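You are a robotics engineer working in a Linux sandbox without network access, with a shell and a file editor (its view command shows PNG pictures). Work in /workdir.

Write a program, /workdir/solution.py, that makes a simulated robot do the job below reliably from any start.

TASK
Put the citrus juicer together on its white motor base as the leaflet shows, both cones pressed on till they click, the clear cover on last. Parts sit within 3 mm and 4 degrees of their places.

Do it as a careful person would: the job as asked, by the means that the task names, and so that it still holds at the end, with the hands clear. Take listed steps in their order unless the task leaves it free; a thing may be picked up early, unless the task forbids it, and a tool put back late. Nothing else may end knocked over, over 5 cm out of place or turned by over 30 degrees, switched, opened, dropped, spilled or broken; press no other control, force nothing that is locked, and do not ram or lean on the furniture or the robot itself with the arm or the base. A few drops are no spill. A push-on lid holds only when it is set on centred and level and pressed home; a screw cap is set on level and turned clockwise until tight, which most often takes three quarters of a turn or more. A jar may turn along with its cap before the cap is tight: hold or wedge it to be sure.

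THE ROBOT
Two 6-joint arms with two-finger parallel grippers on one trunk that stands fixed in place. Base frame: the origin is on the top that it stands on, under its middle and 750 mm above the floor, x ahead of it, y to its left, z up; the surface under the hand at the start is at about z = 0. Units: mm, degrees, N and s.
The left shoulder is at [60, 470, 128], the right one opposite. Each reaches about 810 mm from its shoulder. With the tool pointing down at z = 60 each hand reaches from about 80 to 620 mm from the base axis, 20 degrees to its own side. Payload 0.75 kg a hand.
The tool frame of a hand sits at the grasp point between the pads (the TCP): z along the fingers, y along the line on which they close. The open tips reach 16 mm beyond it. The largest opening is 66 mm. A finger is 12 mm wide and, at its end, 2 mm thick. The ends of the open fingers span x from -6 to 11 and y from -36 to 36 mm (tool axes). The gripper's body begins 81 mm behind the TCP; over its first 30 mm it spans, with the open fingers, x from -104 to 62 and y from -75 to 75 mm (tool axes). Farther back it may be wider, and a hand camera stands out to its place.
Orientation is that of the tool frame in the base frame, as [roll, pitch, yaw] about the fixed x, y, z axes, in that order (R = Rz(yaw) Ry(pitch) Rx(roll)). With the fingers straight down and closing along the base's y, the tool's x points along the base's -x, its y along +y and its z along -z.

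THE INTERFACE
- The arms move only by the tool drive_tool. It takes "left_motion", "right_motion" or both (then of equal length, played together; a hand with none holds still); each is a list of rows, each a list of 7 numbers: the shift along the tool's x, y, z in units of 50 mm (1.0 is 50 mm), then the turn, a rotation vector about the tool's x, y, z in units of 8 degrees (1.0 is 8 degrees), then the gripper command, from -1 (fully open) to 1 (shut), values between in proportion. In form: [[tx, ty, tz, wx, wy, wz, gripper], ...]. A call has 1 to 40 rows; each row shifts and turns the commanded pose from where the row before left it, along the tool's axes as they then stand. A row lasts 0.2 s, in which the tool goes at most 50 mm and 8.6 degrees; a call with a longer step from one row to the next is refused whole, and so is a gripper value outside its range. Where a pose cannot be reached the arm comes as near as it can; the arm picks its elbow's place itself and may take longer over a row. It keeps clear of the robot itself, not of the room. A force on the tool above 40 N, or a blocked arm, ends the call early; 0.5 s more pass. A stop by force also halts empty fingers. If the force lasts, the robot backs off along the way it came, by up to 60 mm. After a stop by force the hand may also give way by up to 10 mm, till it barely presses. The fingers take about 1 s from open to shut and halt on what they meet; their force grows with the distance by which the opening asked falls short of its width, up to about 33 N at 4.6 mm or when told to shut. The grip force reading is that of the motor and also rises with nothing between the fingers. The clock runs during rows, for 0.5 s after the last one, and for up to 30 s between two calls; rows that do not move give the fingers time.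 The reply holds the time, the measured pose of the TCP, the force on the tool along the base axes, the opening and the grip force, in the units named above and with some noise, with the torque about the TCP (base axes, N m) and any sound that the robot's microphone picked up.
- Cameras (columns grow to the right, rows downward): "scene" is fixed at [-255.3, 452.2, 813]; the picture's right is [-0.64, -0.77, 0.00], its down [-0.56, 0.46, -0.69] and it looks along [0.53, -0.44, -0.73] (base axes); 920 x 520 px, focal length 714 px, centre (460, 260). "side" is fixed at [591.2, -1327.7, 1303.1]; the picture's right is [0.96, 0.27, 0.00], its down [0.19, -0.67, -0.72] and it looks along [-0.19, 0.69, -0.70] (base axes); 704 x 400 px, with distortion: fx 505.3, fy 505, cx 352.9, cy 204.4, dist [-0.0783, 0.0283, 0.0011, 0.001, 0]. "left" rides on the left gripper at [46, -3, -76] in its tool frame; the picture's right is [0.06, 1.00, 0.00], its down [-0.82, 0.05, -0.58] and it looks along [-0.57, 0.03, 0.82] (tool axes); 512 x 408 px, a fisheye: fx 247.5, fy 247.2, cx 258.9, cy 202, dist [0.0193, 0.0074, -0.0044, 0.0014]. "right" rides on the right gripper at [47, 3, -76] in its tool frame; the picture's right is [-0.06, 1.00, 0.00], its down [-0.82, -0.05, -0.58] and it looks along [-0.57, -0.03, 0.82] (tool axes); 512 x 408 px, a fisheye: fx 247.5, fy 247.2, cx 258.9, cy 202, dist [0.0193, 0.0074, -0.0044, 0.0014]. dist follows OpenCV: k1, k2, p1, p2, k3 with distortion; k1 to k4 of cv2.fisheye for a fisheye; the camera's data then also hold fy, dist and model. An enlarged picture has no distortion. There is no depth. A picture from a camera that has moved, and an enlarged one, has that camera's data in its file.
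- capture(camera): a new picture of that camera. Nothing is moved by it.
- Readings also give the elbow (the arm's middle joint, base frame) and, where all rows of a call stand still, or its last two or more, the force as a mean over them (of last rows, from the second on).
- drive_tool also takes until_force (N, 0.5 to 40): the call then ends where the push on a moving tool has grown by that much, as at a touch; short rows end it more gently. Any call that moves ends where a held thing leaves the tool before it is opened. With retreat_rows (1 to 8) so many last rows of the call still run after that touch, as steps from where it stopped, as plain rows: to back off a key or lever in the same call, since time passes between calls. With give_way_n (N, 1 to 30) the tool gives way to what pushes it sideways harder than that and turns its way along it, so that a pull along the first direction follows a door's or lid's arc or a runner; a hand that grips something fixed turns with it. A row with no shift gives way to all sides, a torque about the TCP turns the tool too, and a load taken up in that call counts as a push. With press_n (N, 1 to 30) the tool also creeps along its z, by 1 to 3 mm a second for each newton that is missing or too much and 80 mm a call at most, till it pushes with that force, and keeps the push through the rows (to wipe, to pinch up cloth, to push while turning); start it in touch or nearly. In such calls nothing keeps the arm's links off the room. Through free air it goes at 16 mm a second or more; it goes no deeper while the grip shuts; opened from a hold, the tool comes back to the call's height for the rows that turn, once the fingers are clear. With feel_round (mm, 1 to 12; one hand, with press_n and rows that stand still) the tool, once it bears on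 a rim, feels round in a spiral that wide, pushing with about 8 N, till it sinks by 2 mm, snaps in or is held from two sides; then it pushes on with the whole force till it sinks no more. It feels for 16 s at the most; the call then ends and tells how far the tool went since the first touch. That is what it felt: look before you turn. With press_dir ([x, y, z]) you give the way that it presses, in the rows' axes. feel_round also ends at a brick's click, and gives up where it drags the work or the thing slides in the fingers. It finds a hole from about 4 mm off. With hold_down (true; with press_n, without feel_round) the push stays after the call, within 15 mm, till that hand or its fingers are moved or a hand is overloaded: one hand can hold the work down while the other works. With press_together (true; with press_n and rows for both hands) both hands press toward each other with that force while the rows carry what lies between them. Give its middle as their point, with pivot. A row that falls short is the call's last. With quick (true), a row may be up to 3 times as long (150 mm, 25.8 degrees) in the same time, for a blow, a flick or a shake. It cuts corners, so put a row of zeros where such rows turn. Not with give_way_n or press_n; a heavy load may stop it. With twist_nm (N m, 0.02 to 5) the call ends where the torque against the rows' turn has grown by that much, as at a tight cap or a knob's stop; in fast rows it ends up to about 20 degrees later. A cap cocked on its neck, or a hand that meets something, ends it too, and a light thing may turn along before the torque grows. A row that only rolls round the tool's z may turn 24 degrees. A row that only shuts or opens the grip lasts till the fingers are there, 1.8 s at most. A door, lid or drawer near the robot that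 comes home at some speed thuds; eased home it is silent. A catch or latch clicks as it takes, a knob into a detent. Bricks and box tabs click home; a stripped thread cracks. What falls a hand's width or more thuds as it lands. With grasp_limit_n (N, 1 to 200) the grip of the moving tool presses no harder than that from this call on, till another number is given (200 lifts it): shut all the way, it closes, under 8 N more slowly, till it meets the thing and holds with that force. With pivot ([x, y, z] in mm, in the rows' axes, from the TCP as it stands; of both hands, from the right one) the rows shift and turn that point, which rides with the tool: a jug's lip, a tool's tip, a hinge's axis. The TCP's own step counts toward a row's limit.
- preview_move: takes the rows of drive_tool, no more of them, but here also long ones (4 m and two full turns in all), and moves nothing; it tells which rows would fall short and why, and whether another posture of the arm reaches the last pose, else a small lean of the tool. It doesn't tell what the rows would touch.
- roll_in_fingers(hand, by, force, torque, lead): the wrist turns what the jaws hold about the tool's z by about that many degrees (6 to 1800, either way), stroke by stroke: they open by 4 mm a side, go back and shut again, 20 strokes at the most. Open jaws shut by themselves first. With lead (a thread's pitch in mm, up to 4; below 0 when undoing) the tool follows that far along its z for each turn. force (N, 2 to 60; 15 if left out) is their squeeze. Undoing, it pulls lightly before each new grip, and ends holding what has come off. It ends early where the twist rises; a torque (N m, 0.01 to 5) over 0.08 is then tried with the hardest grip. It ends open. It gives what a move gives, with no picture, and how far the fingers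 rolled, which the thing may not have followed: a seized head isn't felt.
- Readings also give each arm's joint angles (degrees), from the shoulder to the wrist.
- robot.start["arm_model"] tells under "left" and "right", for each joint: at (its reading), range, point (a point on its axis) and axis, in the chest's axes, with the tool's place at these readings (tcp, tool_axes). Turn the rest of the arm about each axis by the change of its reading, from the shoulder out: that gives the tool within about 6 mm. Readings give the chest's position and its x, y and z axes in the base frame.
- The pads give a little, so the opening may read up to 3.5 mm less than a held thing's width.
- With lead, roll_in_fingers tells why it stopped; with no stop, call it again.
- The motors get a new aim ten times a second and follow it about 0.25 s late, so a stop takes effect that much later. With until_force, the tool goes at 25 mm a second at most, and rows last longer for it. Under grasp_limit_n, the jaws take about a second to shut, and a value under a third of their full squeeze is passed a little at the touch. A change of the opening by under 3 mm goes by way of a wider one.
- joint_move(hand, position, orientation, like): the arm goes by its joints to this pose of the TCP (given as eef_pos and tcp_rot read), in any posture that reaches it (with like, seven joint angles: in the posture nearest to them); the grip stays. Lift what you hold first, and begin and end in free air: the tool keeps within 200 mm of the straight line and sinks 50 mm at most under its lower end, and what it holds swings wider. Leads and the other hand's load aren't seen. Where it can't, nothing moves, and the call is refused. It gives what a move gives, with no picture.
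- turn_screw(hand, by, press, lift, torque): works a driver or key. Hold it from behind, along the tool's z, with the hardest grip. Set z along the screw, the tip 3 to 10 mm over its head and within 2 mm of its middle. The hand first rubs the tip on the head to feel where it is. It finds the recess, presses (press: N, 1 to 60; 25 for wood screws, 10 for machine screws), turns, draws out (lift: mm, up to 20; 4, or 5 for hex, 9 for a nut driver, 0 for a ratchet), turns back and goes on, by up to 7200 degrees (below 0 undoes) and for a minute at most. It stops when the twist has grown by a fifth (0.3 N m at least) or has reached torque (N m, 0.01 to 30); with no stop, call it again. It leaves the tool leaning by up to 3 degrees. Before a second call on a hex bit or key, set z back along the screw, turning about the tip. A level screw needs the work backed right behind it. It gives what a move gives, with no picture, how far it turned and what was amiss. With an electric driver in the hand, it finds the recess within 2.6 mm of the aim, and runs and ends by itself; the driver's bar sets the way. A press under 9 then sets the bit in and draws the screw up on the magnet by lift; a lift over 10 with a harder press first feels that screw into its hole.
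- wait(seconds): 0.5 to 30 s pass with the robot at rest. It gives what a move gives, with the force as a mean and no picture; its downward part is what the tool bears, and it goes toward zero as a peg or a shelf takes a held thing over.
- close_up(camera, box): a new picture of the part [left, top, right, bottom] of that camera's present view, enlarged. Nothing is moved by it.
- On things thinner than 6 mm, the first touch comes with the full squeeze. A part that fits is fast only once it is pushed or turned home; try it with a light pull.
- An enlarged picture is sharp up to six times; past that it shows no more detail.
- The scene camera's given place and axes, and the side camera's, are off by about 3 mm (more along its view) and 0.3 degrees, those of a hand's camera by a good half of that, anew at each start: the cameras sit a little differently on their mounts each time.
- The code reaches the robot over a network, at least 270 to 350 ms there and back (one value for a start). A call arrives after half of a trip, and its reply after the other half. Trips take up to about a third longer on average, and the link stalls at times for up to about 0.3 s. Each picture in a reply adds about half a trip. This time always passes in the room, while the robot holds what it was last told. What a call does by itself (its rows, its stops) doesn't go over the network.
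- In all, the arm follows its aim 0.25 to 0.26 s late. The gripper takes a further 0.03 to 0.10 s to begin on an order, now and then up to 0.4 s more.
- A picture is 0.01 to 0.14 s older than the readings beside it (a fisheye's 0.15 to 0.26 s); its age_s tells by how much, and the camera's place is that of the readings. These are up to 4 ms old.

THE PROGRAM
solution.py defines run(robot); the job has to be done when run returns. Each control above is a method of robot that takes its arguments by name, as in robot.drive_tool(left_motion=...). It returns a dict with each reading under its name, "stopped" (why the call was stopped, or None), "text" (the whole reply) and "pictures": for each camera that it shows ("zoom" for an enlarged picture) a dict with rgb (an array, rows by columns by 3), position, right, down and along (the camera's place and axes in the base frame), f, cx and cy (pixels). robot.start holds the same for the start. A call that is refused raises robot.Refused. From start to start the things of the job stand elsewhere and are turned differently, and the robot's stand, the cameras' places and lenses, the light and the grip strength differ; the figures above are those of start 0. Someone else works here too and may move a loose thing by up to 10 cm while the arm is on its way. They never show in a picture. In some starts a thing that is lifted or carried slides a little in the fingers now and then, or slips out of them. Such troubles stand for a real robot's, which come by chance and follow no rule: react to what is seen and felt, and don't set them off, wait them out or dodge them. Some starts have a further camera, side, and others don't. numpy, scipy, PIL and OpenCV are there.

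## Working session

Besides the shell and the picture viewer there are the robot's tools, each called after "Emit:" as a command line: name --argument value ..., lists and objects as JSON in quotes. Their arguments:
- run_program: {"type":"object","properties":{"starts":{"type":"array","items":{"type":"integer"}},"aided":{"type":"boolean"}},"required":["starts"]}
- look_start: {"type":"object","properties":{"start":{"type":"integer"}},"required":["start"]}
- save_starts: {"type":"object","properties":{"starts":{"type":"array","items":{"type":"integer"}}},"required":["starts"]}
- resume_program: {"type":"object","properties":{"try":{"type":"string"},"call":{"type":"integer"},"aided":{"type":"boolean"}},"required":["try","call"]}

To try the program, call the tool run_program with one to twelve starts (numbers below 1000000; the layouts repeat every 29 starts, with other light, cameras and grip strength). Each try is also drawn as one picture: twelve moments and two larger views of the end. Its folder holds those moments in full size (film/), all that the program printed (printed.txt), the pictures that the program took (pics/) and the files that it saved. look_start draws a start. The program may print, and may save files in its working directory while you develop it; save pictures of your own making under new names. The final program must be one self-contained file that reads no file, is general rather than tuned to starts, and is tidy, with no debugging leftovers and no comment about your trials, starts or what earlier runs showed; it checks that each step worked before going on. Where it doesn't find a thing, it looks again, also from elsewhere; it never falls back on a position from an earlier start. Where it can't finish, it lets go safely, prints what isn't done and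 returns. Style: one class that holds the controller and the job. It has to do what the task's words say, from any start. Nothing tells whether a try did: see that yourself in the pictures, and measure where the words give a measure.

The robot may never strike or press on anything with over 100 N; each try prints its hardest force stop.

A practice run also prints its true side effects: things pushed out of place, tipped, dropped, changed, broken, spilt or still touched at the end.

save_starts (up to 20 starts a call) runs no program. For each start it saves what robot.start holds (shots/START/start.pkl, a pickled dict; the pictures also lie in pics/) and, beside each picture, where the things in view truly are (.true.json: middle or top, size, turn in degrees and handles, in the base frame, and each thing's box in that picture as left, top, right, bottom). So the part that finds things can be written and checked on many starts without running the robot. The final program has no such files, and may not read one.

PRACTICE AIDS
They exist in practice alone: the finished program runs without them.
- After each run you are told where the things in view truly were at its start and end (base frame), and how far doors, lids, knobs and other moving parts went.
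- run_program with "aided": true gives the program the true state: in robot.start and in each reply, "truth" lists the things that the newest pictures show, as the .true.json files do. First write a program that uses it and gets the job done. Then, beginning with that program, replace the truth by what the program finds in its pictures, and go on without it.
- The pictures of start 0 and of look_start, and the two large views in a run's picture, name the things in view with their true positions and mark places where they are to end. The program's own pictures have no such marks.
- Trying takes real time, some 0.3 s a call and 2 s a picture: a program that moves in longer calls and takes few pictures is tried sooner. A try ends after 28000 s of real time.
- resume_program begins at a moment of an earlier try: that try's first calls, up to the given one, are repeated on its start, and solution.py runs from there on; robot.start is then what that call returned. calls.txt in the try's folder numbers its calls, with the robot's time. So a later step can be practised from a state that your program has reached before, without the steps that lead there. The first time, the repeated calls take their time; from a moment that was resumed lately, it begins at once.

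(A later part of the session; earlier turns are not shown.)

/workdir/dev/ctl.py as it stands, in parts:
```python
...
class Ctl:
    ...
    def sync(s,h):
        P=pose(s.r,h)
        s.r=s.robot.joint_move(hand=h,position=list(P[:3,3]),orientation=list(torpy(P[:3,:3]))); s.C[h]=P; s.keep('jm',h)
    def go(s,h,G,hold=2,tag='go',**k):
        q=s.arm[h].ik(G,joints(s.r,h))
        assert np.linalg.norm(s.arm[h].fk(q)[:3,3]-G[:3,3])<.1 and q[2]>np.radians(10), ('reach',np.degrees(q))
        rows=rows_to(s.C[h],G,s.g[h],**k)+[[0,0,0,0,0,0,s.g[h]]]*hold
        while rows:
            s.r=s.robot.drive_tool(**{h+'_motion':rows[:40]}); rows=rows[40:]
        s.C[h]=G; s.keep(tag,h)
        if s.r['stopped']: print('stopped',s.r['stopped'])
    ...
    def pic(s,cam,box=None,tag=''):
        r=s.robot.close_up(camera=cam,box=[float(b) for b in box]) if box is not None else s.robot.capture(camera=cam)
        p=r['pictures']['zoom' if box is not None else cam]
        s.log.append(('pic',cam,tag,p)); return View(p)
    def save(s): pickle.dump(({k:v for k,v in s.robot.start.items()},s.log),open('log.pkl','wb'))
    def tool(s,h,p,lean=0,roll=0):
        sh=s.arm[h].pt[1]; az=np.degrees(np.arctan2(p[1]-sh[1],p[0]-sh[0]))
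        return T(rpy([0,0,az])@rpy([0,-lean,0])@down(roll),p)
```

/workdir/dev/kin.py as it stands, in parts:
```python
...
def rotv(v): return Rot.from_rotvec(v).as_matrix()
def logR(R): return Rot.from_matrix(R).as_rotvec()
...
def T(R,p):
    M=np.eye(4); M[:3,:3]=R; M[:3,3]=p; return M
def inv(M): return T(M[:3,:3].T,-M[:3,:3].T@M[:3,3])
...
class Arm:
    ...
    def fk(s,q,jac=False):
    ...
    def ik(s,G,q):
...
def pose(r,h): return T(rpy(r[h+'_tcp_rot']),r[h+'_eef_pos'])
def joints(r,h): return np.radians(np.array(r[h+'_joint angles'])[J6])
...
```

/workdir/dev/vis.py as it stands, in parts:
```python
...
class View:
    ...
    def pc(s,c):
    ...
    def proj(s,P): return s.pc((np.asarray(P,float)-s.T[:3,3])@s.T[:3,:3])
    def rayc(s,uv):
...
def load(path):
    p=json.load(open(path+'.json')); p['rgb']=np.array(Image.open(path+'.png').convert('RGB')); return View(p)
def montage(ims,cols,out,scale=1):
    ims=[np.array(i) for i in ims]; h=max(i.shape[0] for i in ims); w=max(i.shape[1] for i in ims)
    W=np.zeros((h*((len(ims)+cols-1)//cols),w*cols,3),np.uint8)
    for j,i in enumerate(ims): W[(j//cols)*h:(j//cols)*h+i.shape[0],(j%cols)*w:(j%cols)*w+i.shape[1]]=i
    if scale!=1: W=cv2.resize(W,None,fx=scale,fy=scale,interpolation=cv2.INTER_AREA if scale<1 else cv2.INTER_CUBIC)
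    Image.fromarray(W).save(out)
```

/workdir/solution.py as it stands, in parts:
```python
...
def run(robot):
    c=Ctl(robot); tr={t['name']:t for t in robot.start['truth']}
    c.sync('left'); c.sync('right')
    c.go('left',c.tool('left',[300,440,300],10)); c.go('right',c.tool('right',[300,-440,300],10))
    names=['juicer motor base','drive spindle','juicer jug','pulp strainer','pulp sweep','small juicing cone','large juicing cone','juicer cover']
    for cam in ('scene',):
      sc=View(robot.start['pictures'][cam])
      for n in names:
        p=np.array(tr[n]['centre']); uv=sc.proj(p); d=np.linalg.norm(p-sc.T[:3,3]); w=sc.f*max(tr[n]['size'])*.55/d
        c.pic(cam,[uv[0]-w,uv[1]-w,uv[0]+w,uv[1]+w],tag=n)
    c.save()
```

View /workdir/pics/b.png

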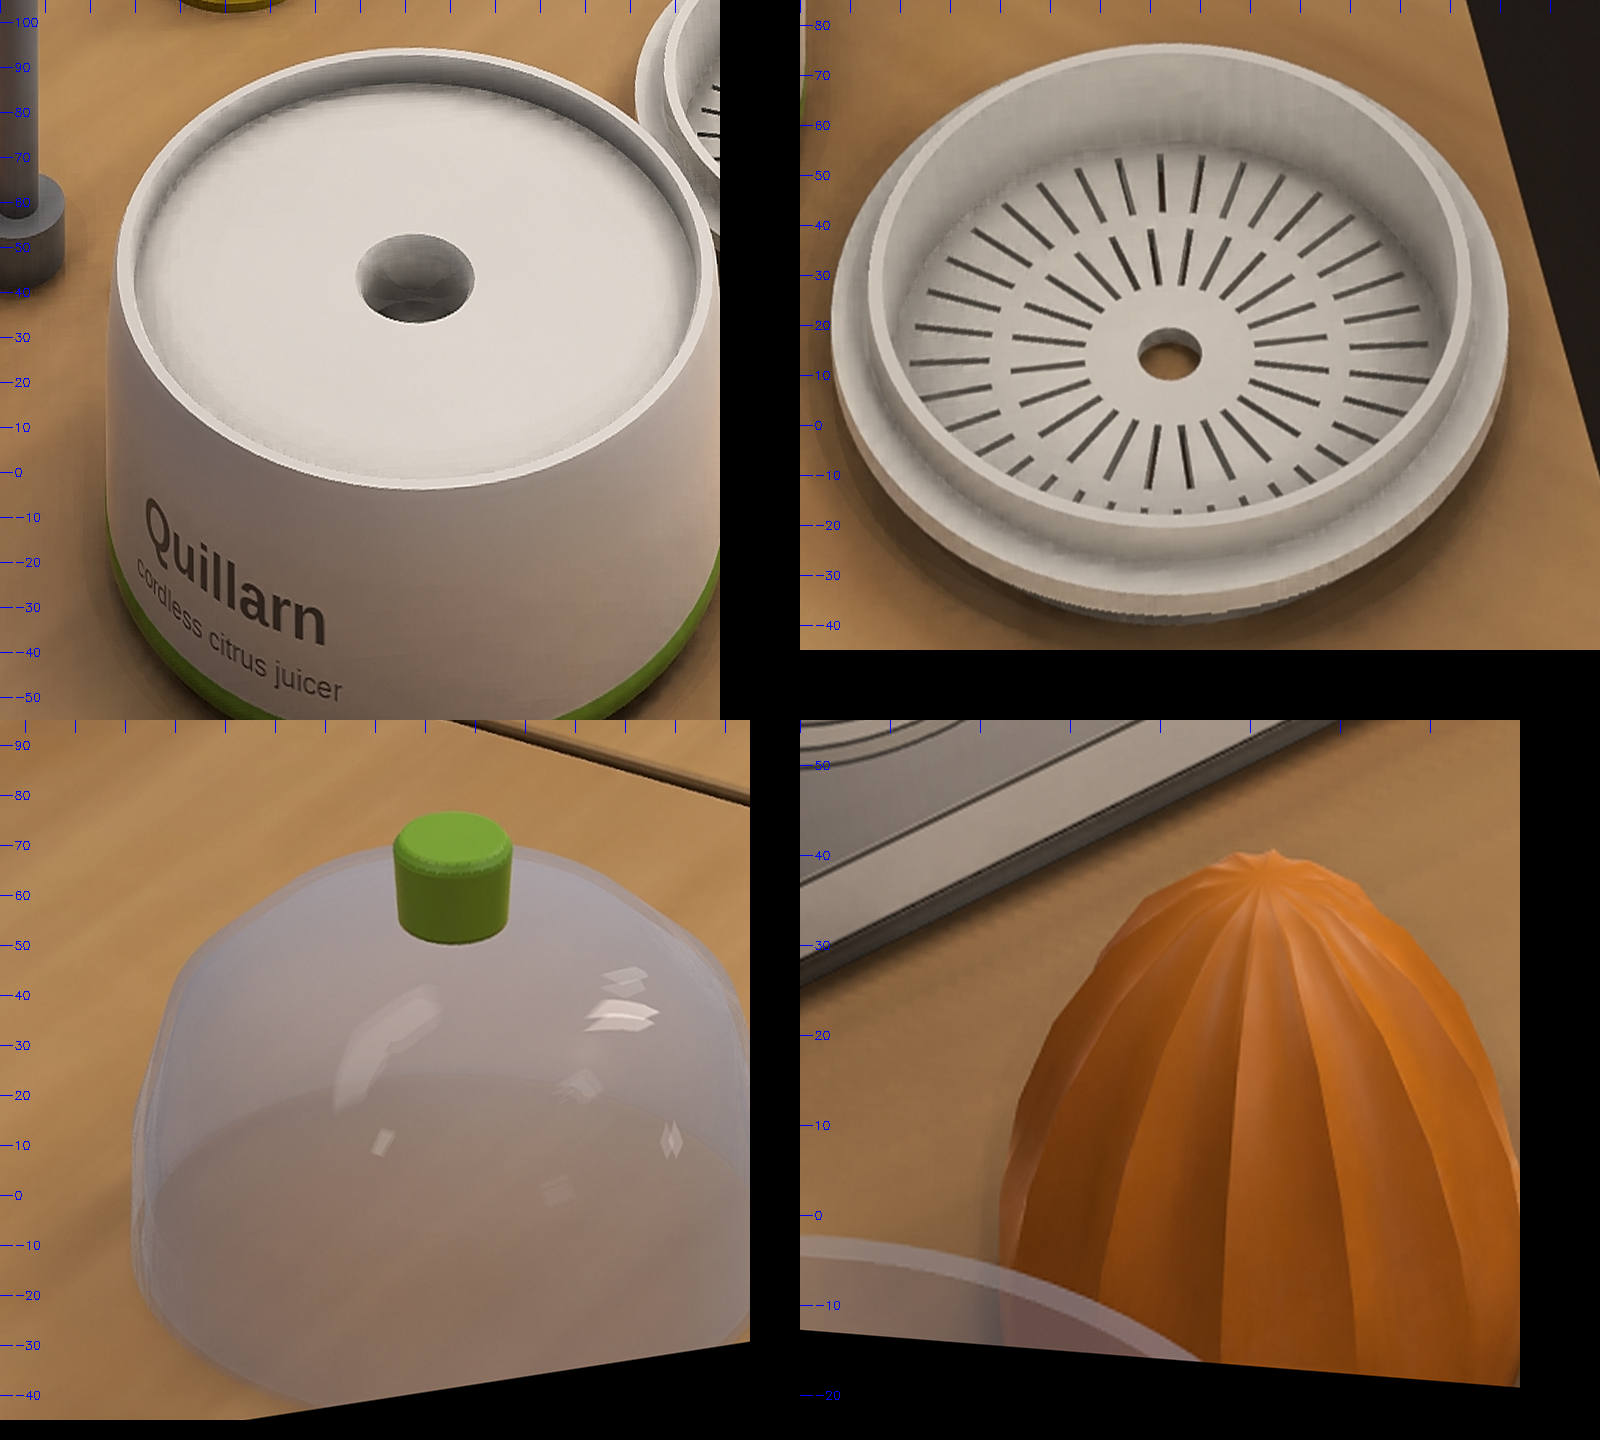

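```bash
cd /workdir; cat > dev/fit.py <<'EOF'
from vis import *
PALE=(-1,0,1.); GREEN=(-.7,1,-.3); YELLOW=(0,1,-1.); ORANGE=(1,0,-1.); LIGHT=(.6,.6,.6); DARK=(-.6,-.6,-.6)
# outline: (r,z) from the axis at the bottom, outwards, up, back to the axis.
SH={
 'base':dict(prof=[(0,0),(67,0),(68,1),(68,5),(68,12),(66.5,58),(63,58),(63,52),(13.1,52),(12,40),(0,40)],cue=PALE,skip=[1,2],
    rings=[(63,58,LIGHT),(13.1,52,LIGHT),(68,5,(.7,-1,.3))], ringdir=[(1,0),(1,0),(0,1)]),
 'strainer':dict(prof=[(6.4,0),(60,0),(60,9),(67.5,9),(67.5,12.5),(60.2,14),(60.2,22),(57.5,22),(57.5,2.5),(6.4,2.5)],cue=PALE,skip=[0,1,9],
    rings=[(57.5,22,LIGHT),(6.4,2.5,LIGHT),(60.2,22,LIGHT)], ringdir=[(1,0),(1,0),(-1,0)]),
 'spindle':dict(prof=[(0,0),(11.35,0),(11.35,12),(5,12),(5,84.5),(3.8,84.5),(3.8,95),(2.3,97),(0,97)],cue=PALE),
 'jug':dict(prof=[(0,0),(61,0),(64.7,60),(0,60)],cue=PALE,clear=True,rings=[(9.5,50,LIGHT),(6,50,LIGHT),(62.2,60,LIGHT)],ringdir=[(-1,0),(1,0),(1,0)]),
 'cover':dict(prof=[(0,0),(65,0),(65,14),(61,35),(50,50),(30,61),(11,65),(0,65)],cue=PALE),
 'knob':dict(prof=[(0,65),(11,65),(12,77.5),(11.5,79.2),(10,80),(0,80)],cue=GREEN),
 'small':dict(prof=[(0,0),(23,0),(23,2.3),(20,2.3),(20,10),(19,15),(16.5,21),(12.5,27.5),(7.5,32),(3,34),(0,34)],cue=YELLOW),
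 'large':dict(prof=[(0,0),(29,0),(29,8),(28,16),(25,25),(20.5,34),(14,42),(7,46.5),(3,48),(0,48)],cue=ORANGE),
 'sweep':dict(prof=[(5.6,0),(11,0),(11,15),(5.6,15)],cue=GREEN,skip=[0,3],rings=[(5.6,15,LIGHT)],ringdir=[(1,0)]),
}
def raster(sh):
    P=np.array(sh['prof'],float); im=np.zeros((560,300),np.uint8)
    cv2.fillPoly(im,[np.round((P+[0,10])*4*16).astype(np.int32)],1,shift=4)
    sh['solid']=cv2.erode(im,np.ones((3,3),np.uint8),borderType=cv2.BORDER_REPLICATE)
STEPS=np.r_[np.arange(.6,20,.4),np.arange(20,160,1.)]
def blocked(sh,X,D):
    P=X[:,None]+D[:,None]*STEPS[None,:,None]
    r=np.minimum(np.hypot(P[...,0],P[...,1])*4+.5,299).astype(int); z=np.clip((P[...,2]+10)*4+.5,0,559).astype(int)
    return sh['solid'][z,r].any(1)
def contour(sh,o,gap):
    if 'solid' not in sh: raster(sh)
    P=np.array(sh['prof'],float); d=np.roll(P,-1,0)-P; L=np.linalg.norm(d,axis=1); N=np.c_[d[:,1],-d[:,0]]/L[:,None]
    rho=np.hypot(o[0],o[1]); az=np.arctan2(o[1],o[0]); out=[]
    def lift(rz,th): rz=np.broadcast_to(rz,(len(th),2)); return np.c_[rz[:,0]*np.cos(th),rz[:,0]*np.sin(th),rz[:,1]]
    def circ(r): n=max(24,int(2*np.pi*r/gap)); th=np.arange(n)*2*np.pi/n; return th,np.c_[-np.sin(th),np.cos(th),0*th]
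    for i,(r,z) in enumerate(P):
        a,b=N[i-1],N[i]
        if i in sh.get('skip',()): continue
        if r>0 and a[0]*b[1]-a[1]*b[0]>0:
            th,t=circ(r); X=lift(P[i],th); k=np.sum(lift(a,th)*(o-X),1)*np.sum(lift(b,th)*(o-X),1)<0
            out.append((X[k],t[k],lift(a+b,th)[k],np.tile([i,i,0.],(k.sum(),1))))
        c=(b[0]*r+b[1]*(z-o[2]))/(b[0]*rho+1e-9)
        if b[0]>0.05 and abs(c)<1 and r>0:
            n=max(1,int(L[i]/gap)); s=(np.arange(n)+.5)/n
            for sg in(-1,1):
                th=np.full(n,az+sg*np.arccos(c)); out.append((lift(P[i]+s[:,None]*d[i],th),lift(d[i]/L[i],th),lift(b,th),np.c_[np.full(n,i),np.full(n,(i+1)%len(P)),s]))
    X,t,m,ids=[np.concatenate(a) for a in zip(*out)]
    v=X-o; v/=np.linalg.norm(v,axis=1)[:,None]; n=np.cross(t,v); n/=np.linalg.norm(n,axis=1)[:,None]+1e-9; n*=np.sign(np.sum(n*m,1))[:,None]
    k=~(blocked(sh,X+.4*n,v)|blocked(sh,X+.4*n,-v))
    out=[(X[k],t[k],-n[k],np.tile(sh['cue'],(k.sum(),1)),ids[k])]
    for j,((r,z,cue),dr) in enumerate(zip(sh.get('rings',()),sh.get('ringdir',()))):
        th,t=circ(r); X=lift((r,z),th); v=X-o; v/=np.linalg.norm(v,axis=1)[:,None]; n=np.cross(t,v); n/=np.linalg.norm(n,axis=1)[:,None]
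        s=np.sum(n*lift(dr,th),1); n*=np.sign(s)[:,None]
        k=np.abs(s)>.15
        if not sh.get('clear'): k&=~blocked(sh,X,-v)
        out.append((X[k],t[k],n[k],np.tile(cue,(k.sum(),1)),np.tile([100+j,100+j,0.],(k.sum(),1))))
    return [np.concatenate(a) for a in zip(*out)]
def prep(v):
    if not hasattr(v,'img'):
        v.img=cv2.GaussianBlur(v.rgb.astype(np.float32),(0,0),.8)
        dark=(v.img.max(2)<48)&(np.ptp(v.img,axis=2)<16)
        dark=cv2.morphologyEx(dark.astype(np.uint8),cv2.MORPH_OPEN,np.ones((7,7),np.uint8))
        v.bad=cv2.dilate(dark,np.ones((7,7),np.uint8))
def edges(v,Xc,tc,nc,cue,L,thr=.012):
    prep(v)
    u=v.pc(Xc); tt=v.pc(Xc+.05*tc)-u; tt/=np.linalg.norm(tt,axis=1)[:,None]+1e-12
    nn=np.c_[-tt[:,1],tt[:,0]]; sc=np.sum((v.pc(Xc+.05*nc)-u)*nn,1)/.05; nn*=np.sign(sc)[:,None]; sc=np.abs(sc)+1e-6
    s=np.arange(-L-2,L+2.01,.5)
    G=(u[:,None,None]+s[None,:,None,None]*nn[:,None,None]+np.array([-1.5,0,1.5])[None,None,:,None]*tt[:,None,None]-.5).astype(np.float32)
    G2=G.reshape(len(u),-1,2)
    p=cv2.remap(v.img,G2[...,0],G2[...,1],cv2.INTER_LINEAR,borderMode=cv2.BORDER_REPLICATE).reshape(len(u),len(s),3,3).mean(2)
    bad=cv2.remap(v.bad,G[:,:,1,0].copy(),G[:,:,1,1].copy(),cv2.INTER_NEAREST,borderMode=cv2.BORDER_CONSTANT,borderValue=1)>0
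    seen=~bad[:,len(s)//2]&(Xc[:,2]>5)
    c=np.einsum('nsk,nk->ns',np.log(p+10),cue); g=np.gradient(c,.5,axis=1); g[bad]=0
    pk=(g>=np.roll(g,1,1))&(g>=np.roll(g,-1,1))&(np.abs(s)<=L)
    score=np.where(pk,np.sqrt(np.maximum(g,0))*np.exp(-.5*(s/(.8*L))**2),0); j=score.argmax(1); i=np.arange(len(u))
    ok=seen&(score[i,j]>0)&(g[i,j]>thr); j=np.clip(j,4,len(s)-5)
    e=p[i,j+4]-p[i,j-4]; m=np.gradient(np.einsum('nsk,nk->ns',p,e),axis=1)
    j=j+np.stack([m[i,j+k] for k in range(-2,3)],1).argmax(1)-2
    a,b,c=m[i,j-1],m[i,j],m[i,j+1]; off=s[j]+.5*np.clip(.5*(a-c)/np.minimum(a-2*b+c,-1e-6),-1,1)
    return u+off[:,None]*nn,ok,seen,sc,off
def fit(v,names,M,sig=(10,5),Ls=(24,16,10,6,4,3),M0=None,geo=False):
    """M: object pose in the camera frame"""
    if isinstance(names,str): names=[names]
    M0=M.copy() if M0 is None else M0
    Pi=np.diag(1/np.r_[[sig[0]]*3,[np.radians(sig[1])]*3]**2)
    for L in Ls:
        o=inv(M)[:3,3]; gap=max(np.linalg.norm(o)/v.f*5,.8)
        cs=[contour(SH[n],o,gap) for n in names]
        X,t,n,cue,ids=[np.concatenate(a) for a in zip(*cs)]; who=np.concatenate([[k]*len(c[0]) for k,c in enumerate(cs)])
        R=M[:3,:3]; uv,ok,seen,sc,off=edges(v,X@R.T+M[:3,3],t@R.T,n@R.T,cue,L)
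        ray=v.rayc(uv); scale=max(L/3,.7)
        for it in range(6):
            R=M[:3,:3]; Y=X@R.T; m=np.cross(ray,t@R.T); m/=np.linalg.norm(m,axis=1)[:,None]+1e-9; m*=np.sign(np.sum(m*(n@R.T),1))[:,None]
            e=np.sum(m*(Y+M[:3,3]),1)*sc; J=np.c_[m,np.cross(Y,m)]*sc[:,None]
            w=ok/(1+(e/scale)**2)**2/(scale**2*8)
            H=J.T@(J*w[:,None]); e0=np.r_[M[:3,3]-M0[:3,3],logR(R@M0[:3,:3].T)]
            d=-np.linalg.solve(H+Pi,J.T@(w*e)+Pi@e0)
            M=T(rotv(d[3:])@R,M[:3,3]+d[:3])
    good=ok&(np.abs(e)<1.2)
    return dict(M=M,H=H,frac=good.sum()/max(seen.sum(),1),n=good.sum(),vis=seen.mean(),uv=uv,good=good,ok=ok,X=X,e=e,J=J,w=w,ids=ids,who=who,m=m@R,sc=sc,rms=np.sqrt(np.mean(e[good]**2)) if good.any() else 9)
def draw(v,fs,s=1):
    im=cv2.resize(v.rgb,None,fx=s,fy=s,interpolation=cv2.INTER_CUBIC).copy()
    for f in fs:
        u=v.pc(f['X']@f['M'][:3,:3].T+f['M'][:3,3])
        for a,g in zip(u,f['good']):
            if np.abs(a).max()<5000: cv2.circle(im,(int(a[0]*s),int(a[1]*s)),1 if s>1 else 0,(0,255,255) if g else (255,0,0),-1)
    return im
NAMES={'base':'juicer motor base','spindle':'drive spindle','jug':'juicer jug','strainer':'pulp strainer','sweep':'pulp sweep','small':'small juicing cone','large':'large juicing cone','cover':'juicer cover'}
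SHORT={v:k for k,v in NAMES.items()}
def truepose(t):
    k=SHORT[t['name']]; p=np.array(t['centre'],float); p[2]=t['foot_top_z'][0]; a=np.radians(t['yaw']); u=np.array([np.cos(a),np.sin(a),0])
    if k=='jug': p+=u*8.5
    if k=='sweep': p-=u*12
    return T(rotv([0,0,a]),p)
def coarse(v,names,M,span):
    prep(v); o=inv(M)[:3,3]; R=M[:3,:3]
    X,t,n,cue,ids=[np.concatenate(a) for a in zip(*[contour(SH[k],o,max(np.linalg.norm(o)/v.f*8,1)) for k in names])]
    Xc=X@R.T+M[:3,3]; ctr=Xc.mean(0); dist=np.linalg.norm(ctr); a=np.cross(ctr,[0,1,0]); a/=np.linalg.norm(a); b=np.cross(ctr/dist,a)
    px=dist/v.f; lg=np.log(cv2.GaussianBlur(v.img,(0,0),1.5)+10); best=(-9,)
    step=max(3*px,span/14); g=np.arange(-span,span+.1,step); S=(g[:,None,None]*a+g[None,:,None]*b).reshape(-1,3)
    nc=n@R.T*step*.8
    for k in(-.06,-.03,0,.03,.06):
        P=Xc[None]+S[:,None]+k*ctr
        ua=(v.pc(P+nc)-.5).astype(np.float32); ub=(v.pc(P-nc)-.5).astype(np.float32)
        f=lambda u,im:cv2.remap(im,u[...,0].copy(),u[...,1].copy(),cv2.INTER_LINEAR,borderMode=cv2.BORDER_REPLICATE)
        s=np.clip(np.einsum('snk,nk->sn',f(ua,lg)-f(ub,lg),cue),-.3,.3)*((f(ua,v.bad)+f(ub,v.bad))==0)
        s=s.mean(1); j=s.argmax()
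        if s[j]>best[0]: best=(s[j],S[j]+k*ctr)
    return T(R,M[:3,3]+best[1]),best[0]
EOF
cat > dev/t1.py <<'EOF'
import sys,pickle; sys.path.insert(0,'/workdir/dev')
from fit import *
np.set_printoptions(precision=2,suppress=True,linewidth=200)
ims=[]
st,log=pickle.load(open('runs/006_start18/log.pkl','rb')); tr={t['name']:t for t in st['truth']}
for l in log:
    if l[0]=='pic' and 'model' not in l[3]:
        v=View(l[3]); k=SHORT[l[2]]; W=truepose(tr[l[2]]); M=inv(v.T)@W; ns=[k]+(['knob'] if k=='cover' else [])
        M,s=coarse(v,ns,M,30)
        f=fit(v,ns,M,Ls=(12,8,6,4,3,3)); E=v.T@f['M']
        print(k,'%.2f'%s,'frac %.2f rms %.2f'%(f['frac'],f['rms']),'dp',E[:3,3]-W[:3,3],'axis',np.degrees(E[:2,2]))
        ims.append(draw(v,[f],2))
montage(ims[1::2],4,'pics/a.png',.47)
EOF
python3 dev/t1.py
```

```text
base 0.24 frac 0.59 rms 0.50 dp [ 6.56  7.05 -1.83] axis [-2.76  0.91]
base 0.14 frac 0.56 rms 0.47 dp [ 4.59 10.63 -0.83] axis [-2.93 -0.8 ]
spindle 0.24 frac 0.95 rms 0.35 dp [ 7.38  5.14 -2.72] axis [-3.12  0.94]
spindle 0.25 frac 0.95 rms 0.37 dp [ 4.78  6.84 -1.09] axis [-2.72  0.79]
jug 0.12 frac 0.76 rms 0.47 dp [ 0.17  5.05 -1.94] axis [-2.97 -1.55]
jug 0.10 frac 0.72 rms 0.38 dp [-2.37  3.92 -1.66] axis [-2.45 -2.39]
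strainer 0.20 frac 0.64 rms 0.56 dp [5.76 5.73 1.76] axis [-2.54  0.54]
strainer 0.15 frac 0.76 rms 0.28 dp [4.34 6.67 1.06] axis [-2.6   0.15]
sweep 0.28 frac 0.86 rms 0.25 dp [-0.36  2.75  0.35] axis [-1.15 -2.28]
sweep 0.27 frac 0.85 rms 0.36 dp [-2.09  0.18 -0.12] axis [-1.33 -2.14]
small 0.30 frac 0.63 rms 0.45 dp [ 3.37  5.03 -1.34] axis [-3.31  0.37]
small 0.30 frac 0.62 rms 0.37 dp [0.32 7.24 0.01] axis [-2.76  0.36]
large 0.30 frac 0.57 rms 0.55 dp [ 2.27  2.42 -0.13] axis [-4.48 -0.09]
large 0.30 frac 0.54 rms 0.51 dp [-0.77 -0.63 -2.42] axis [-1.64 -2.17]
cover 0.25 frac 0.70 rms 0.55 dp [ 9.32 -8.05  3.04] axis [-3.81  1.98]
cover 0.25 frac 0.77 rms 0.50 dp [  8.37 -10.17   3.07] axis [-3.87  2.03]
```

View /workdir/pics/a.png

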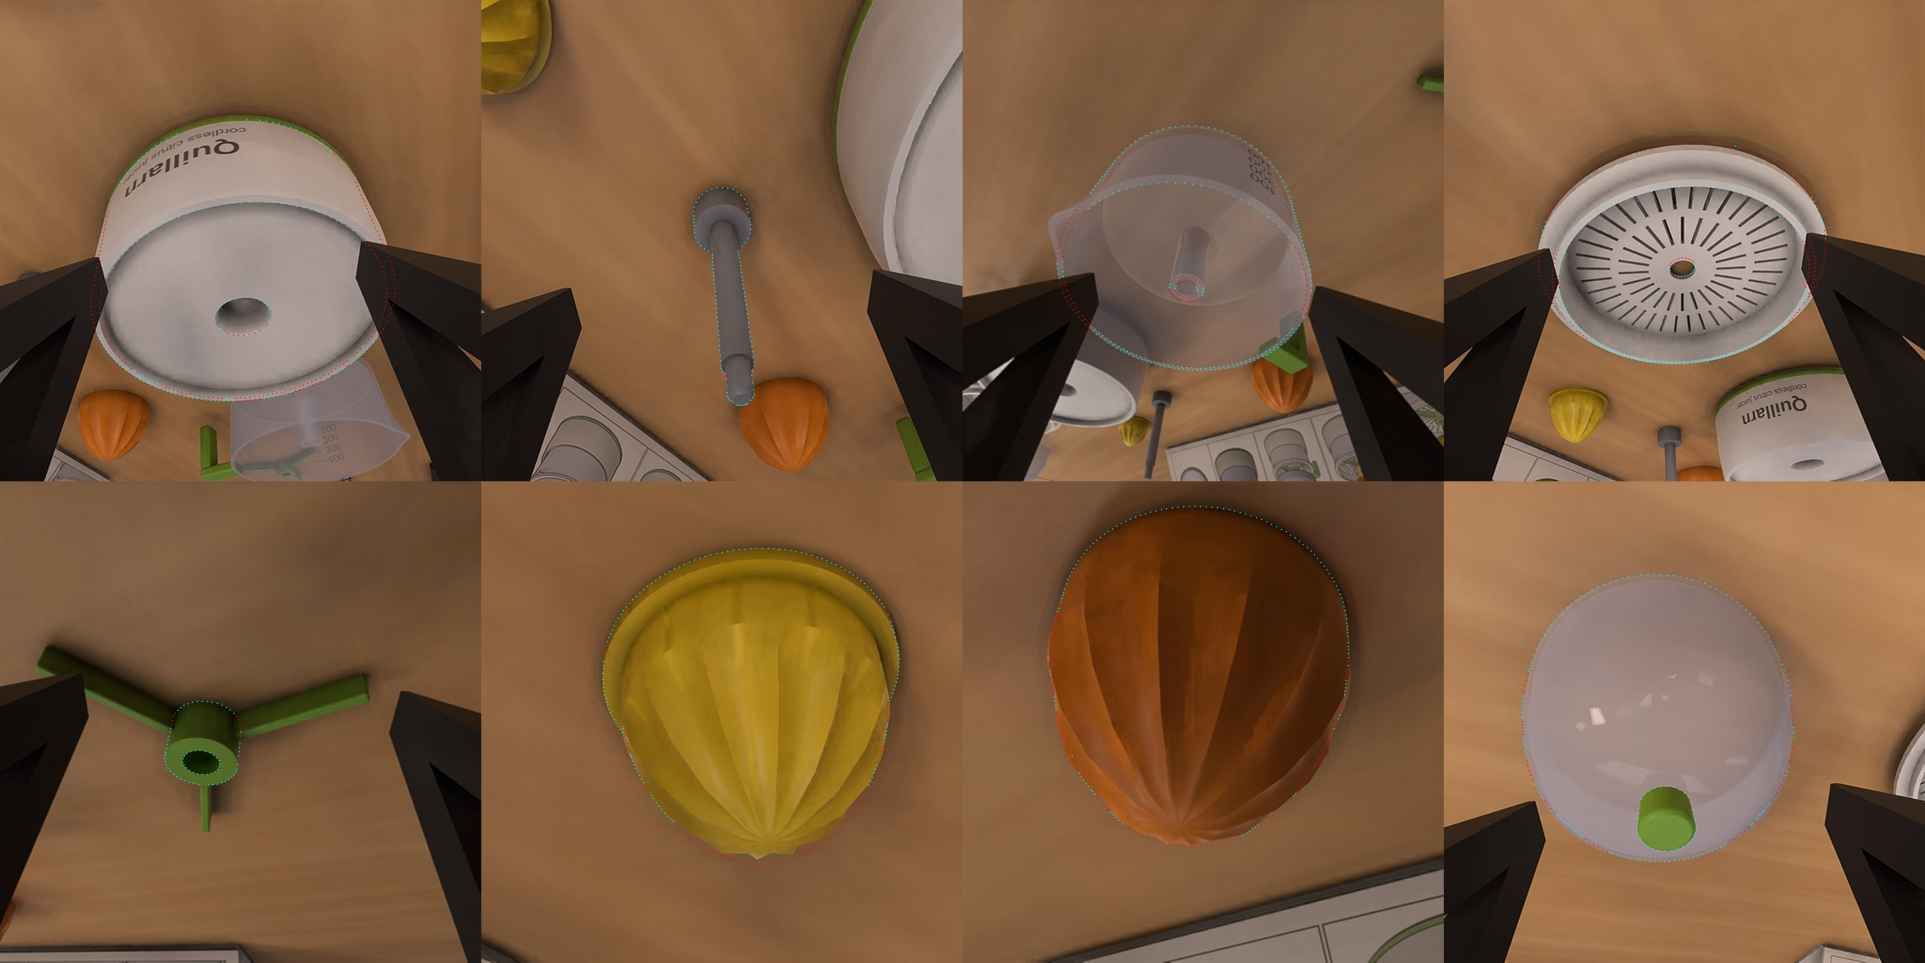

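```bash
cd /workdir; cat > solution.py <<'EOF'
import sys, pickle; sys.path.insert(0,'/workdir/dev')
from ctl import *
from fit import *
def run(robot):
    c=Ctl(robot); tr={SHORT[t['name']]:t for t in robot.start['truth'] if t['name'] in SHORT}
    rng=np.random.default_rng(int(tr['base']['centre'][0]))
    c.sync('left'); c.sync('right')
    park={'left':c.tool('left',[260,400,250]),'right':c.tool('right',[260,-400,250])}
    for h in park: c.go(h,park[h])
    for h,plan in (('right',['base']*9+['strainer']*5+['cover']*4+['small']*3+['spindle']*2+['base']*2),('left',['base']*9+['jug']*6+['large']*3+['sweep']*3+['base']*2)):
        for n in plan:
            p=truepose(tr[n])[:3,3]; p[2]=tr[n]['size'][2]/2; sh=c.arm[h].pt[1]; big=tr[n]['size'][0]>100
            for k in range(3000):
                z=rng.uniform(135,250) if big else rng.uniform(120,140)
                G=c.tool(h,np.r_[p[:2]+rng.uniform(-90,90,2),z],rng.uniform(-5,30),rng.uniform(-70,70))
                q=c.arm[h].ik(G,joints(c.r,h))
                if np.linalg.norm(c.arm[h].fk(q)[:3,3]-G[:3,3])>.1 or q[2]<np.radians(25) or G[0,3]>370 or G[0,3]<150: continue
                body=np.array([[x,y,-81,1] for x in(-104,62) for y in(-75,75)])@G.T
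                if body[:,2].min()<135 or (body[:,0]-.5*body[:,2]).max()>400: continue
                l=(inv(G)@np.r_[p,1])[:3]-[46,0,-76]; a=np.degrees(np.arctan2(-l[0],l[2]))
                if abs(l[1]/l[2])<.25 and 0<a<(18 if big else 28): break
            else: continue
            c.go(h,G,step=25)
            cam=dict(robot.start['pictures'][h]); v=View(cam); v.T=pose(c.r,h)@inv(pose(robot.start,h))@v.T
            R=max(tr[n]['size'])/2*1.2; d=np.linalg.norm(p-v.T[:3,3]); uv=v.proj(p); w=min(v.f*(np.arctan(R/d)+.06),150)
            c.pic(h,[max(uv[0]-w,0),max(uv[1]-w,0),min(uv[0]+w,512),min(uv[1]+w,408)],tag=n)
            if rng.random()<.3: c.pic(h,tag=n)
        U=c.C[h].copy(); c.go(h,park[h])
    c.save()
EOF
```

```text
(no output)
```

Emit:
run_program --starts '[18,5,21]' --aided true

```text
start 18: the program ran to its end; ended at 205 s after 121 calls; force stops 0; side effects: none; picture: runs/008_start18/film.png
truly, at the start (base frame, mm): juicer motor base middle [241.0, -1.0, 29.0], turned -3.0 degrees; drive spindle middle [354.0, -28.0, 48.0], turned 88.0 degrees; juicer jug middle [270.0, 165.0, 30.0], turned -179.0 degrees; pulp strainer middle [223.0, -197.0, 11.0], turned 100.0 degrees; pulp sweep middle [320.0, 328.0, 8.0], turned 94.0 degrees; juicer cover middle [266.0, -393.0, 40.0], turned 52.0 degrees; small juicing cone middle [371.0, -127.0, 17.0], turned 68.0 degrees; large juicing cone middle [406.0, 108.0, 24.0], turned 90.0 degrees; leaflet middle [580.0, 20.0, 133.0], turned -99.0 degrees; mill spring middle [268.0, 420.0, 8.0], turned 90.0 degrees; pepper mill knob middle [348.0, 440.0, 9.0], turned 90.0 degrees; pepper mill foot middle [263.0, 493.0, 10.0], turned 90.0 degrees; pepper grinder ring middle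 [363.0, 515.0, 7.0], turned 90.0 degrees; pepper mill body middle [283.0, 580.0, 44.0], turned 90.0 degrees; pepper mill head middle [383.0, 603.0, 17.0], turned -90.0 degrees
truly, at the end (base frame, mm): juicer motor base middle [241.0, -1.0, 29.0], turned -3.0 degrees; drive spindle middle [354.0, -28.0, 48.0], turned 88.0 degrees; juicer jug middle [270.0, 165.0, 30.0], turned -179.0 degrees; pulp strainer middle [223.0, -197.0, 11.0], turned 100.0 degrees; pulp sweep middle [320.0, 328.0, 8.0], turned 94.0 degrees; juicer cover middle [266.0, -393.0, 40.0], turned 52.0 degrees; small juicing cone middle [371.0, -127.0, 17.0], turned 68.0 degrees; large juicing cone middle [406.0, 108.0, 24.0], turned 90.0 degrees; pepper mill knob middle [348.0, 440.0, 9.0], turned 90.0 degrees; pepper mill foot middle [263.0, 493.0, 10.0], turned 90.0 degrees; pepper mill body middle [283.0, 580.0, 44.0], turned 90.0 degrees; pepper grinder ring middle [363.0, 515.0, 7.0], turned 90.0 degrees; pepper mill head middle [383.0, 603.0, 17.0], turned -90.0 degrees; spinach cannelloni middle [212.0, -672.0, 22.0], turned -91.0 degrees; pepper grinder shaft middle [398.0, 695.0, 69.0], turned -90.0 degrees; plain cannelloni middle [74.0, -672.0, 22.0], turned -88.0 degrees

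start 5: the program ran to its end; ended at 212 s after 120 calls; force stops 0; side effects: none; picture: runs/008_start5/film.png
truly, at the start (base frame, mm): juicer motor base middle [199.0, -58.0, 29.0], turned -88.0 degrees; drive spindle middle [305.0, -62.0, 48.0], turned 78.0 degrees; juicer jug middle [240.0, 108.0, 30.0], turned 175.0 degrees; pulp strainer middle [232.0, -216.0, 11.0], turned 88.0 degrees; pulp sweep middle [146.0, 277.0, 8.0], turned 106.0 degrees; juicer cover middle [335.0, -416.0, 40.0], turned 110.0 degrees; small juicing cone middle [367.0, -64.0, 17.0], turned -71.0 degrees; large juicing cone middle [366.0, 21.0, 24.0], turned 76.0 degrees; leaflet middle [553.0, 10.0, 133.0], turned -101.0 degrees; pepper mill knob middle [298.0, 390.0, 9.0], turned 90.0 degrees; mill spring middle [218.0, 370.0, 8.0], turned 90.0 degrees; pepper grinder ring middle [313.0, 465.0, 7.0], turned 90.0 degrees; pepper mill foot middle [213.0, 443.0, 10.0], turned 90.0 degrees; pepper mill body middle [233.0, 530.0, 44.0], turned 90.0 degrees; pepper mill head middle [333.0, 553.0, 17.0], turned -90.0 degrees
truly, at the end (base frame, mm): juicer motor base middle [199.0, -58.0, 29.0], turned -88.0 degrees; drive spindle middle [305.0, -62.0, 48.0], turned 78.0 degrees; juicer jug middle [240.0, 108.0, 30.0], turned 175.0 degrees; pulp strainer middle [232.0, -216.0, 11.0], turned 88.0 degrees; pulp sweep middle [146.0, 277.0, 8.0], turned 106.0 degrees; juicer cover middle [335.0, -416.0, 40.0], turned 110.0 degrees; small juicing cone middle [367.0, -64.0, 17.0], turned -71.0 degrees; large juicing cone middle [366.0, 21.0, 24.0], turned 76.0 degrees; pepper mill body middle [233.0, 530.0, 44.0], turned 90.0 degrees; pepper mill knob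 middle [298.0, 390.0, 9.0], turned 90.0 degrees; mill spring middle [218.0, 370.0, 8.0], turned 90.0 degrees; pepper mill foot middle [213.0, 443.0, 10.0], turned 90.0 degrees; pepper grinder ring middle [313.0, 465.0, 7.0], turned 90.0 degrees; pepper mill head middle [333.0, 553.0, 17.0], turned -90.0 degrees; pepper grinder shaft middle [348.0, 645.0, 69.0], turned -90.0 degrees; mill caddy middle [239.0, 675.0, 9.0], turned -90.0 degrees

start 21: the program ran to its end; ended at 206 s after 116 calls; force stops 0; side effects: none; picture: runs/008_start21/film.png
truly, at the start (base frame, mm): juicer motor base middle [237.0, -53.0, 29.0], turned -91.0 degrees; drive spindle middle [297.0, -163.0, 48.0], turned 73.0 degrees; juicer jug middle [211.0, 157.0, 30.0], turned 166.0 degrees; pulp strainer middle [181.0, -246.0, 11.0], turned 96.0 degrees; pulp sweep middle [373.0, 330.0, 8.0], turned 92.0 degrees; juicer cover middle [378.0, -407.0, 40.0], turned 179.0 degrees; small juicing cone middle [367.0, -142.0, 17.0], turned 111.0 degrees; large juicing cone middle [355.0, 19.0, 24.0], turned 79.0 degrees; leaflet middle [547.0, -45.0, 133.0], turned -80.0 degrees; mill spring middle [218.0, 370.0, 8.0], turned 90.0 degrees; pepper mill knob middle [298.0, 390.0, 9.0], turned 90.0 degrees; pepper mill foot middle [213.0, 443.0, 10.0], turned 90.0 degrees; pepper grinder ring middle [313.0, 465.0, 7.0], turned 90.0 degrees; pepper mill body middle [233.0, 530.0, 44.0], turned 90.0 degrees; pepper mill head middle [333.0, 553.0, 17.0], turned -90.0 degrees
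truly, at the end (base frame, mm): juicer motor base middle [237.0, -53.0, 29.0], turned -91.0 degrees; drive spindle middle [297.0, -163.0, 48.0], turned 72.0 degrees; juicer jug middle [211.0, 157.0, 30.0], turned 166.0 degrees; pulp strainer middle [181.0, -246.0, 11.0], turned 96.0 degrees; pulp sweep middle [373.0, 330.0, 8.0], turned 92.0 degrees; juicer cover middle [378.0, -407.0, 40.0], turned 179.0 degrees; small juicing cone middle [367.0, -142.0, 17.0], turned 111.0 degrees; large juicing cone middle [355.0, 19.0, 24.0], turned 79.0 degrees; pepper mill knob middle [298.0, 390.0, 9.0], turned 90.0 degrees; pepper mill body middle [233.0, 530.0, 44.0], turned 90.0 degrees; mill spring middle [218.0, 370.0, 8.0], turned 90.0 degrees; pepper mill foot middle [213.0, 443.0, 10.0], turned 90.0 degrees; pepper grinder ring middle [313.0, 465.0, 7.0], turned 90.0 degrees; pepper mill head middle [333.0, 553.0, 17.0], turned -90.0 degrees; pepper grinder shaft middle [348.0, 645.0, 69.0], turned -90.0 degrees; mill caddy middle [239.0, 675.0, 9.0], turned -90.0 degrees
```

```bash
cd /workdir; cat > dev/geo.py <<'EOF'
import sys,pickle,glob; sys.path.insert(0,'/workdir/dev')
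from fit import *
np.set_printoptions(precision=2,suppress=True,linewidth=200)
def views(k):
    out=[]
    for d in sorted(glob.glob('runs/00[678]_*')):
        st,log=pickle.load(open(d+'/log.pkl','rb')); tr={SHORT[t['name']]:t for t in st['truth'] if t['name'] in SHORT}
        for l in log:
            if l[0]=='pic' and 'model' not in l[3] and SHORT.get(l[2],l[2])==k: out.append((View(l[3]),truepose(tr[k]),l[1]))
    return out
def refine(k,fixed,iters=5,minfrac=.3):
    ns=[k]+(['knob'] if k=='cover' else []); V=views(k); S=[]
    for v,W,cam in V:
        M0=inv(v.T)@W; M,s=coarse(v,ns,M0,32); S.append(M)
    for it in range(iters):
        keys=[(w,i) for w,n in enumerate(ns) for i in list(range(len(SH[n]['prof'])))+[100+j for j in range(len(SH[n].get('rings',())))]]
        ix={a:j for j,a in enumerate(keys)}; A=np.eye(2*len(keys))*.3; b=np.zeros(len(A)); fr=[];F=[]
        for j,(v,W,cam) in enumerate(V):
            sig=(6,.4) if cam=='scene' else (15,5)
            f=fit(v,ns,S[j],sig=sig,Ls=(10,6,4,4) if it==0 else (5,4,3),M0=inv(v.T)@W); S[j]=f['M']; fr.append(f['frac']);F.append(f)
            if f['frac']<minfrac or f['vis']<.5: continue
            X=f['X']; rad=X[:,:2]/np.linalg.norm(X[:,:2],axis=1)[:,None]; g=np.c_[np.sum(rad*f['m'][:,:2],1),f['m'][:,2]]*f['sc'][:,None]
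            G=np.zeros((len(X),len(A)))
            for r,((i0,i1,s),w) in enumerate(zip(f['ids'],f['who'])):
                a,c=ix[w,int(i0)],ix[w,int(i1)]; G[r,2*a:2*a+2]+=g[r]*(1-s); G[r,2*c:2*c+2]+=g[r]*s
            w=f['ok']/(1+(f['e']/2)**2)**2/8; J=f['J']; Hp=J.T@(J*w[:,None])+np.diag(1/np.r_[[sig[0]]*3,[np.radians(sig[1])]*3]**2); B=J.T@(G*w[:,None])
            M0=inv(v.T)@W; e0=np.r_[f['M'][:3,3]-M0[:3,3],logR(f['M'][:3,:3]@M0[:3,:3].T)]/np.r_[[sig[0]]*3,[np.radians(sig[1])]*3]**2
            A+=G.T@(G*w[:,None])-B.T@np.linalg.solve(Hp,B); b+=G.T@(w*f['e'])-B.T@np.linalg.solve(Hp,J.T@(w*f['e'])+e0)
        for (w,i),j in ix.items():
            if i<100 and SH[ns[w]]['prof'][i][0]==0: A[2*j,2*j]+=1e6
        for w,i,c in fixed: j=2*ix[w,i]+c; A[j,j]+=1e6
        d=-np.linalg.solve(A,b); sd=np.sqrt(np.diag(np.linalg.inv(A)))
        for (w,i),j in ix.items():
            sh=SH[ns[w]]; sh.pop('solid',None)
            if i<100: sh['prof'][i]=tuple(np.array(sh['prof'][i])+d[2*j:2*j+2])
            else: r=sh['rings'][i-100]; sh['rings'][i-100]=(r[0]+d[2*j],r[1]+d[2*j+1],r[2])
        print(k,it,'frac',np.round(np.percentile(fr,[10,50,90]),2),'rms %.2f'%np.median([f['rms'] for f in F]))
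    for (w,i),j in ix.items():
        sh=SH[ns[w]]; p=sh['prof'][i] if i<100 else sh['rings'][i-100]
        print('  ',ns[w],i,'(%.2f,%.2f)'%p[:2],sd[2*j:2*j+2],end=';')
    print()
    return V,F
if __name__=='__main__':
    FX={'base':[(0,3,0),(0,5,1),(0,100,1)],'strainer':[(0,3,0),(0,4,0),(0,6,1),(0,100,1),(0,102,1)],'spindle':[(0,1,1),(0,7,1),(0,8,1)],'jug':[(0,1,1),(0,2,1),(0,102,1)],'cover':[(0,1,0),(0,1,1)],'small':[(0,1,0),(0,1,1)],'large':[(0,1,0),(0,1,1)],'sweep':[(0,1,1),(0,2,1),(0,100,1)]}
    for k in sys.argv[1:]:
        V,F=refine(k,FX[k]); 
        o=np.argsort([f['frac'] for f in F])[[len(F)//6,len(F)//3,len(F)//2,-3]]
        montage([draw(V[j][0],[F[j]],2)[:1024,:1024] for j in o],2,f'pics/g_{k}.png',.8)
EOF
(python3 dev/geo.py base strainer spindle jug > /tmp/g1.txt 2>&1 &  python3 dev/geo.py cover small large sweep > /tmp/g2.txt 2>&1; wait); cat /tmp/g1.txt /tmp/g2.txt
```

```text
base 0 frac [0.59 0.73 0.82] rms 0.53
base 1 frac [0.65 0.79 0.86] rms 0.46
base 2 frac [0.69 0.8  0.89] rms 0.40
base 3 frac [0.69 0.81 0.89] rms 0.39
base 4 frac [0.69 0.81 0.89] rms 0.37
   base 0 (0.00,0.00) [0.   1.83];   base 1 (67.00,0.00) [1.83 1.83];   base 2 (68.00,1.00) [1.83 1.83];   base 3 (68.00,5.35) [0.   1.82];   base 4 (68.18,20.69) [0.1  1.07];   base 5 (65.92,58.00) [0.09 0.  ];   base 6 (63.00,58.00) [1.83 1.83];   base 7 (63.00,52.00) [1.83 1.83];   base 8 (13.10,52.00) [1.83 1.83];   base 9 (12.00,40.00) [1.83 1.83];   base 10 (0.00,40.00) [0.   1.83];   base 100 (62.91,58.00) [0.08 0.  ];   base 101 (12.90,52.15) [0.03 0.08];   base 102 (68.04,8.93) [0.1  0.16];
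strainer 0 frac [0.62 0.71 0.78] rms 0.49
strainer 1 frac [0.78 0.85 0.88] rms 0.50
strainer 2 frac [0.93 0.98 1.  ] rms 0.35
strainer 3 frac [0.94 0.98 1.  ] rms 0.20
strainer 4 frac [0.94 0.98 1.  ] rms 0.20
   strainer 0 (6.40,0.00) [1.83 1.83];   strainer 1 (60.00,0.00) [1.83 1.83];   strainer 2 (60.00,9.00) [1.83 1.83];   strainer 3 (67.50,12.21) [0.   0.17];   strainer 4 (67.50,16.04) [0.   0.09];   strainer 5 (60.20,14.00) [1.83 1.83];   strainer 6 (60.48,22.00) [0.13 0.  ];   strainer 7 (57.50,22.00) [1.83 1.83];   strainer 8 (57.50,2.50) [1.83 1.83];   strainer 9 (6.40,2.50) [1.83 1.83];   strainer 100 (57.42,22.00) [0.04 0.  ];   strainer 101 (6.35,4.43) [0.06 0.12];   strainer 102 (60.23,22.00) [0.04 0.  ];
spindle 0 frac [0.85 0.94 0.95] rms 0.38
spindle 1 frac [0.87 0.96 0.98] rms 0.33
spindle 2 frac [0.86 0.96 0.98] rms 0.31
spindle 3 frac [0.87 0.95 0.98] rms 0.29
spindle 4 frac [0.87 0.95 0.98] rms 0.32
   spindle 0 (0.00,0.00) [0.   1.83];   spindle 1 (11.23,0.00) [0.11 0.  ];   spindle 2 (11.28,12.74) [0.1  0.21];   spindle 3 (4.94,12.00) [0.07 1.83];   spindle 4 (4.96,83.70) [0.05 0.36];   spindle 5 (3.87,84.50) [0.15 1.83];   spindle 6 (3.77,95.14) [0.1  0.41];   spindle 7 (2.28,97.00) [0.39 0.  ];   spindle 8 (0.00,97.00) [0. 0.];
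jug 0 frac [0.73 0.77 0.83] rms 0.47
jug 1 frac [0.77 0.86 0.9 ] rms 0.28
jug 2 frac [0.77 0.86 0.89] rms 0.24
jug 3 frac [0.77 0.86 0.89] rms 0.24
jug 4 frac [0.77 0.86 0.89] rms 0.23
   jug 0 (0.00,0.00) [0.   1.83];   jug 1 (61.64,0.00) [0.21 0.  ];   jug 2 (65.26,60.00) [0.17 0.  ];   jug 3 (0.00,60.00) [0.   1.83];   jug 100 (9.61,47.84) [0.07 0.14];   jug 101 (6.15,47.84) [0.07 0.16];   jug 102 (62.29,60.00) [0.16 0.  ];
cover 0 frac [0.5  0.73 0.8 ] rms 0.55
cover 1 frac [0.53 0.85 0.89] rms 0.51
cover 2 frac [0.59 0.88 0.91] rms 0.45
cover 3 frac [0.59 0.93 0.95] rms 0.44
cover 4 frac [0.58 0.98 0.99] rms 0.39
   cover 0 (0.00,0.00) [0.   1.83];   cover 1 (65.00,-0.00) [0. 0.];   cover 2 (64.30,21.62) [0.11 0.52];   cover 3 (58.27,41.60) [0.18 0.47];   cover 4 (52.01,48.42) [0.61 0.65];   cover 5 (30.06,60.62) [1.64 0.9 ];   cover 6 (11.00,65.00) [1.83 1.83];   cover 7 (0.00,65.00) [0.   1.83];   knob 0 (0.00,65.00) [0.   1.83];   knob 1 (10.85,64.03) [0.11 0.27];   knob 2 (11.85,77.90) [0.08 0.4 ];   knob 3 (10.40,80.13) [0.47 0.47];   knob 4 (10.20,80.12) [1.83 1.83];   knob 5 (0.00,80.00) [0.   1.83];
small 0 frac [0.48 0.62 0.68] rms 0.48
small 1 frac [0.55 0.67 0.7 ] rms 0.45
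small 2 frac [0.58 0.68 0.72] rms 0.44
small 3 frac [0.65 0.72 0.75] rms 0.45
small 4 frac [0.67 0.73 0.77] rms 0.45
   small 0 (0.00,0.00) [0.   1.83];   small 1 (23.00,-0.00) [0. 0.];   small 2 (23.18,2.69) [0.05 0.18];   small 3 (20.59,2.31) [0.54 1.82];   small 4 (20.09,12.57) [0.1  0.48];   small 5 (19.54,14.26) [0.35 0.97];   small 6 (16.83,21.07) [0.19 0.38];   small 7 (12.41,27.35) [0.31 0.38];   small 8 (8.61,30.69) [0.75 0.6 ];   small 9 (3.00,34.00) [1.83 1.83];   small 10 (0.00,34.00) [0.   1.83];
large 0 frac [0.26 0.57 0.61] rms 0.51
large 1 frac [0.25 0.61 0.64] rms 0.50
large 2 frac [0.44 0.64 0.68] rms 0.48
large 3 frac [0.46 0.67 0.71] rms 0.49
large 4 frac [0.48 0.67 0.71] rms 0.47
   large 0 (0.00,0.00) [0.   1.83];   large 1 (29.00,0.00) [0. 0.];   large 2 (29.04,10.90) [0.07 0.6 ];   large 3 (28.55,13.97) [0.16 0.63];   large 4 (25.22,24.61) [0.28 0.68];   large 5 (21.68,31.66) [0.33 0.52];   large 6 (15.93,39.14) [0.31 0.34];   large 7 (6.82,46.09) [1.43 1.07];   large 8 (3.00,48.00) [1.83 1.83];   large 9 (0.00,48.00) [0.   1.83];
sweep 0 frac [0.77 0.9  0.93] rms 0.32
sweep 1 frac [0.78 0.89 0.92] rms 0.30
sweep 2 frac [0.78 0.89 0.93] rms 0.30
sweep 3 frac [0.78 0.9  0.93] rms 0.31
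sweep 4 frac [0.78 0.9  0.93] rms 0.30
   sweep 0 (5.60,0.00) [1.83 1.83];   sweep 1 (10.91,-0.00) [0.1 0. ];   sweep 2 (10.96,15.00) [0.08 0.  ];   sweep 3 (5.60,15.00) [1.83 1.83];   sweep 100 (5.62,15.00) [0.06 0.  ];
```

```bash
cd /workdir; python3 -c "
import sys; sys.path.insert(0,'dev')
from vis import *
montage([Image.open('pics/g_base.png')],1,'pics/a.png',.9)"
```

```text
(no output)
```

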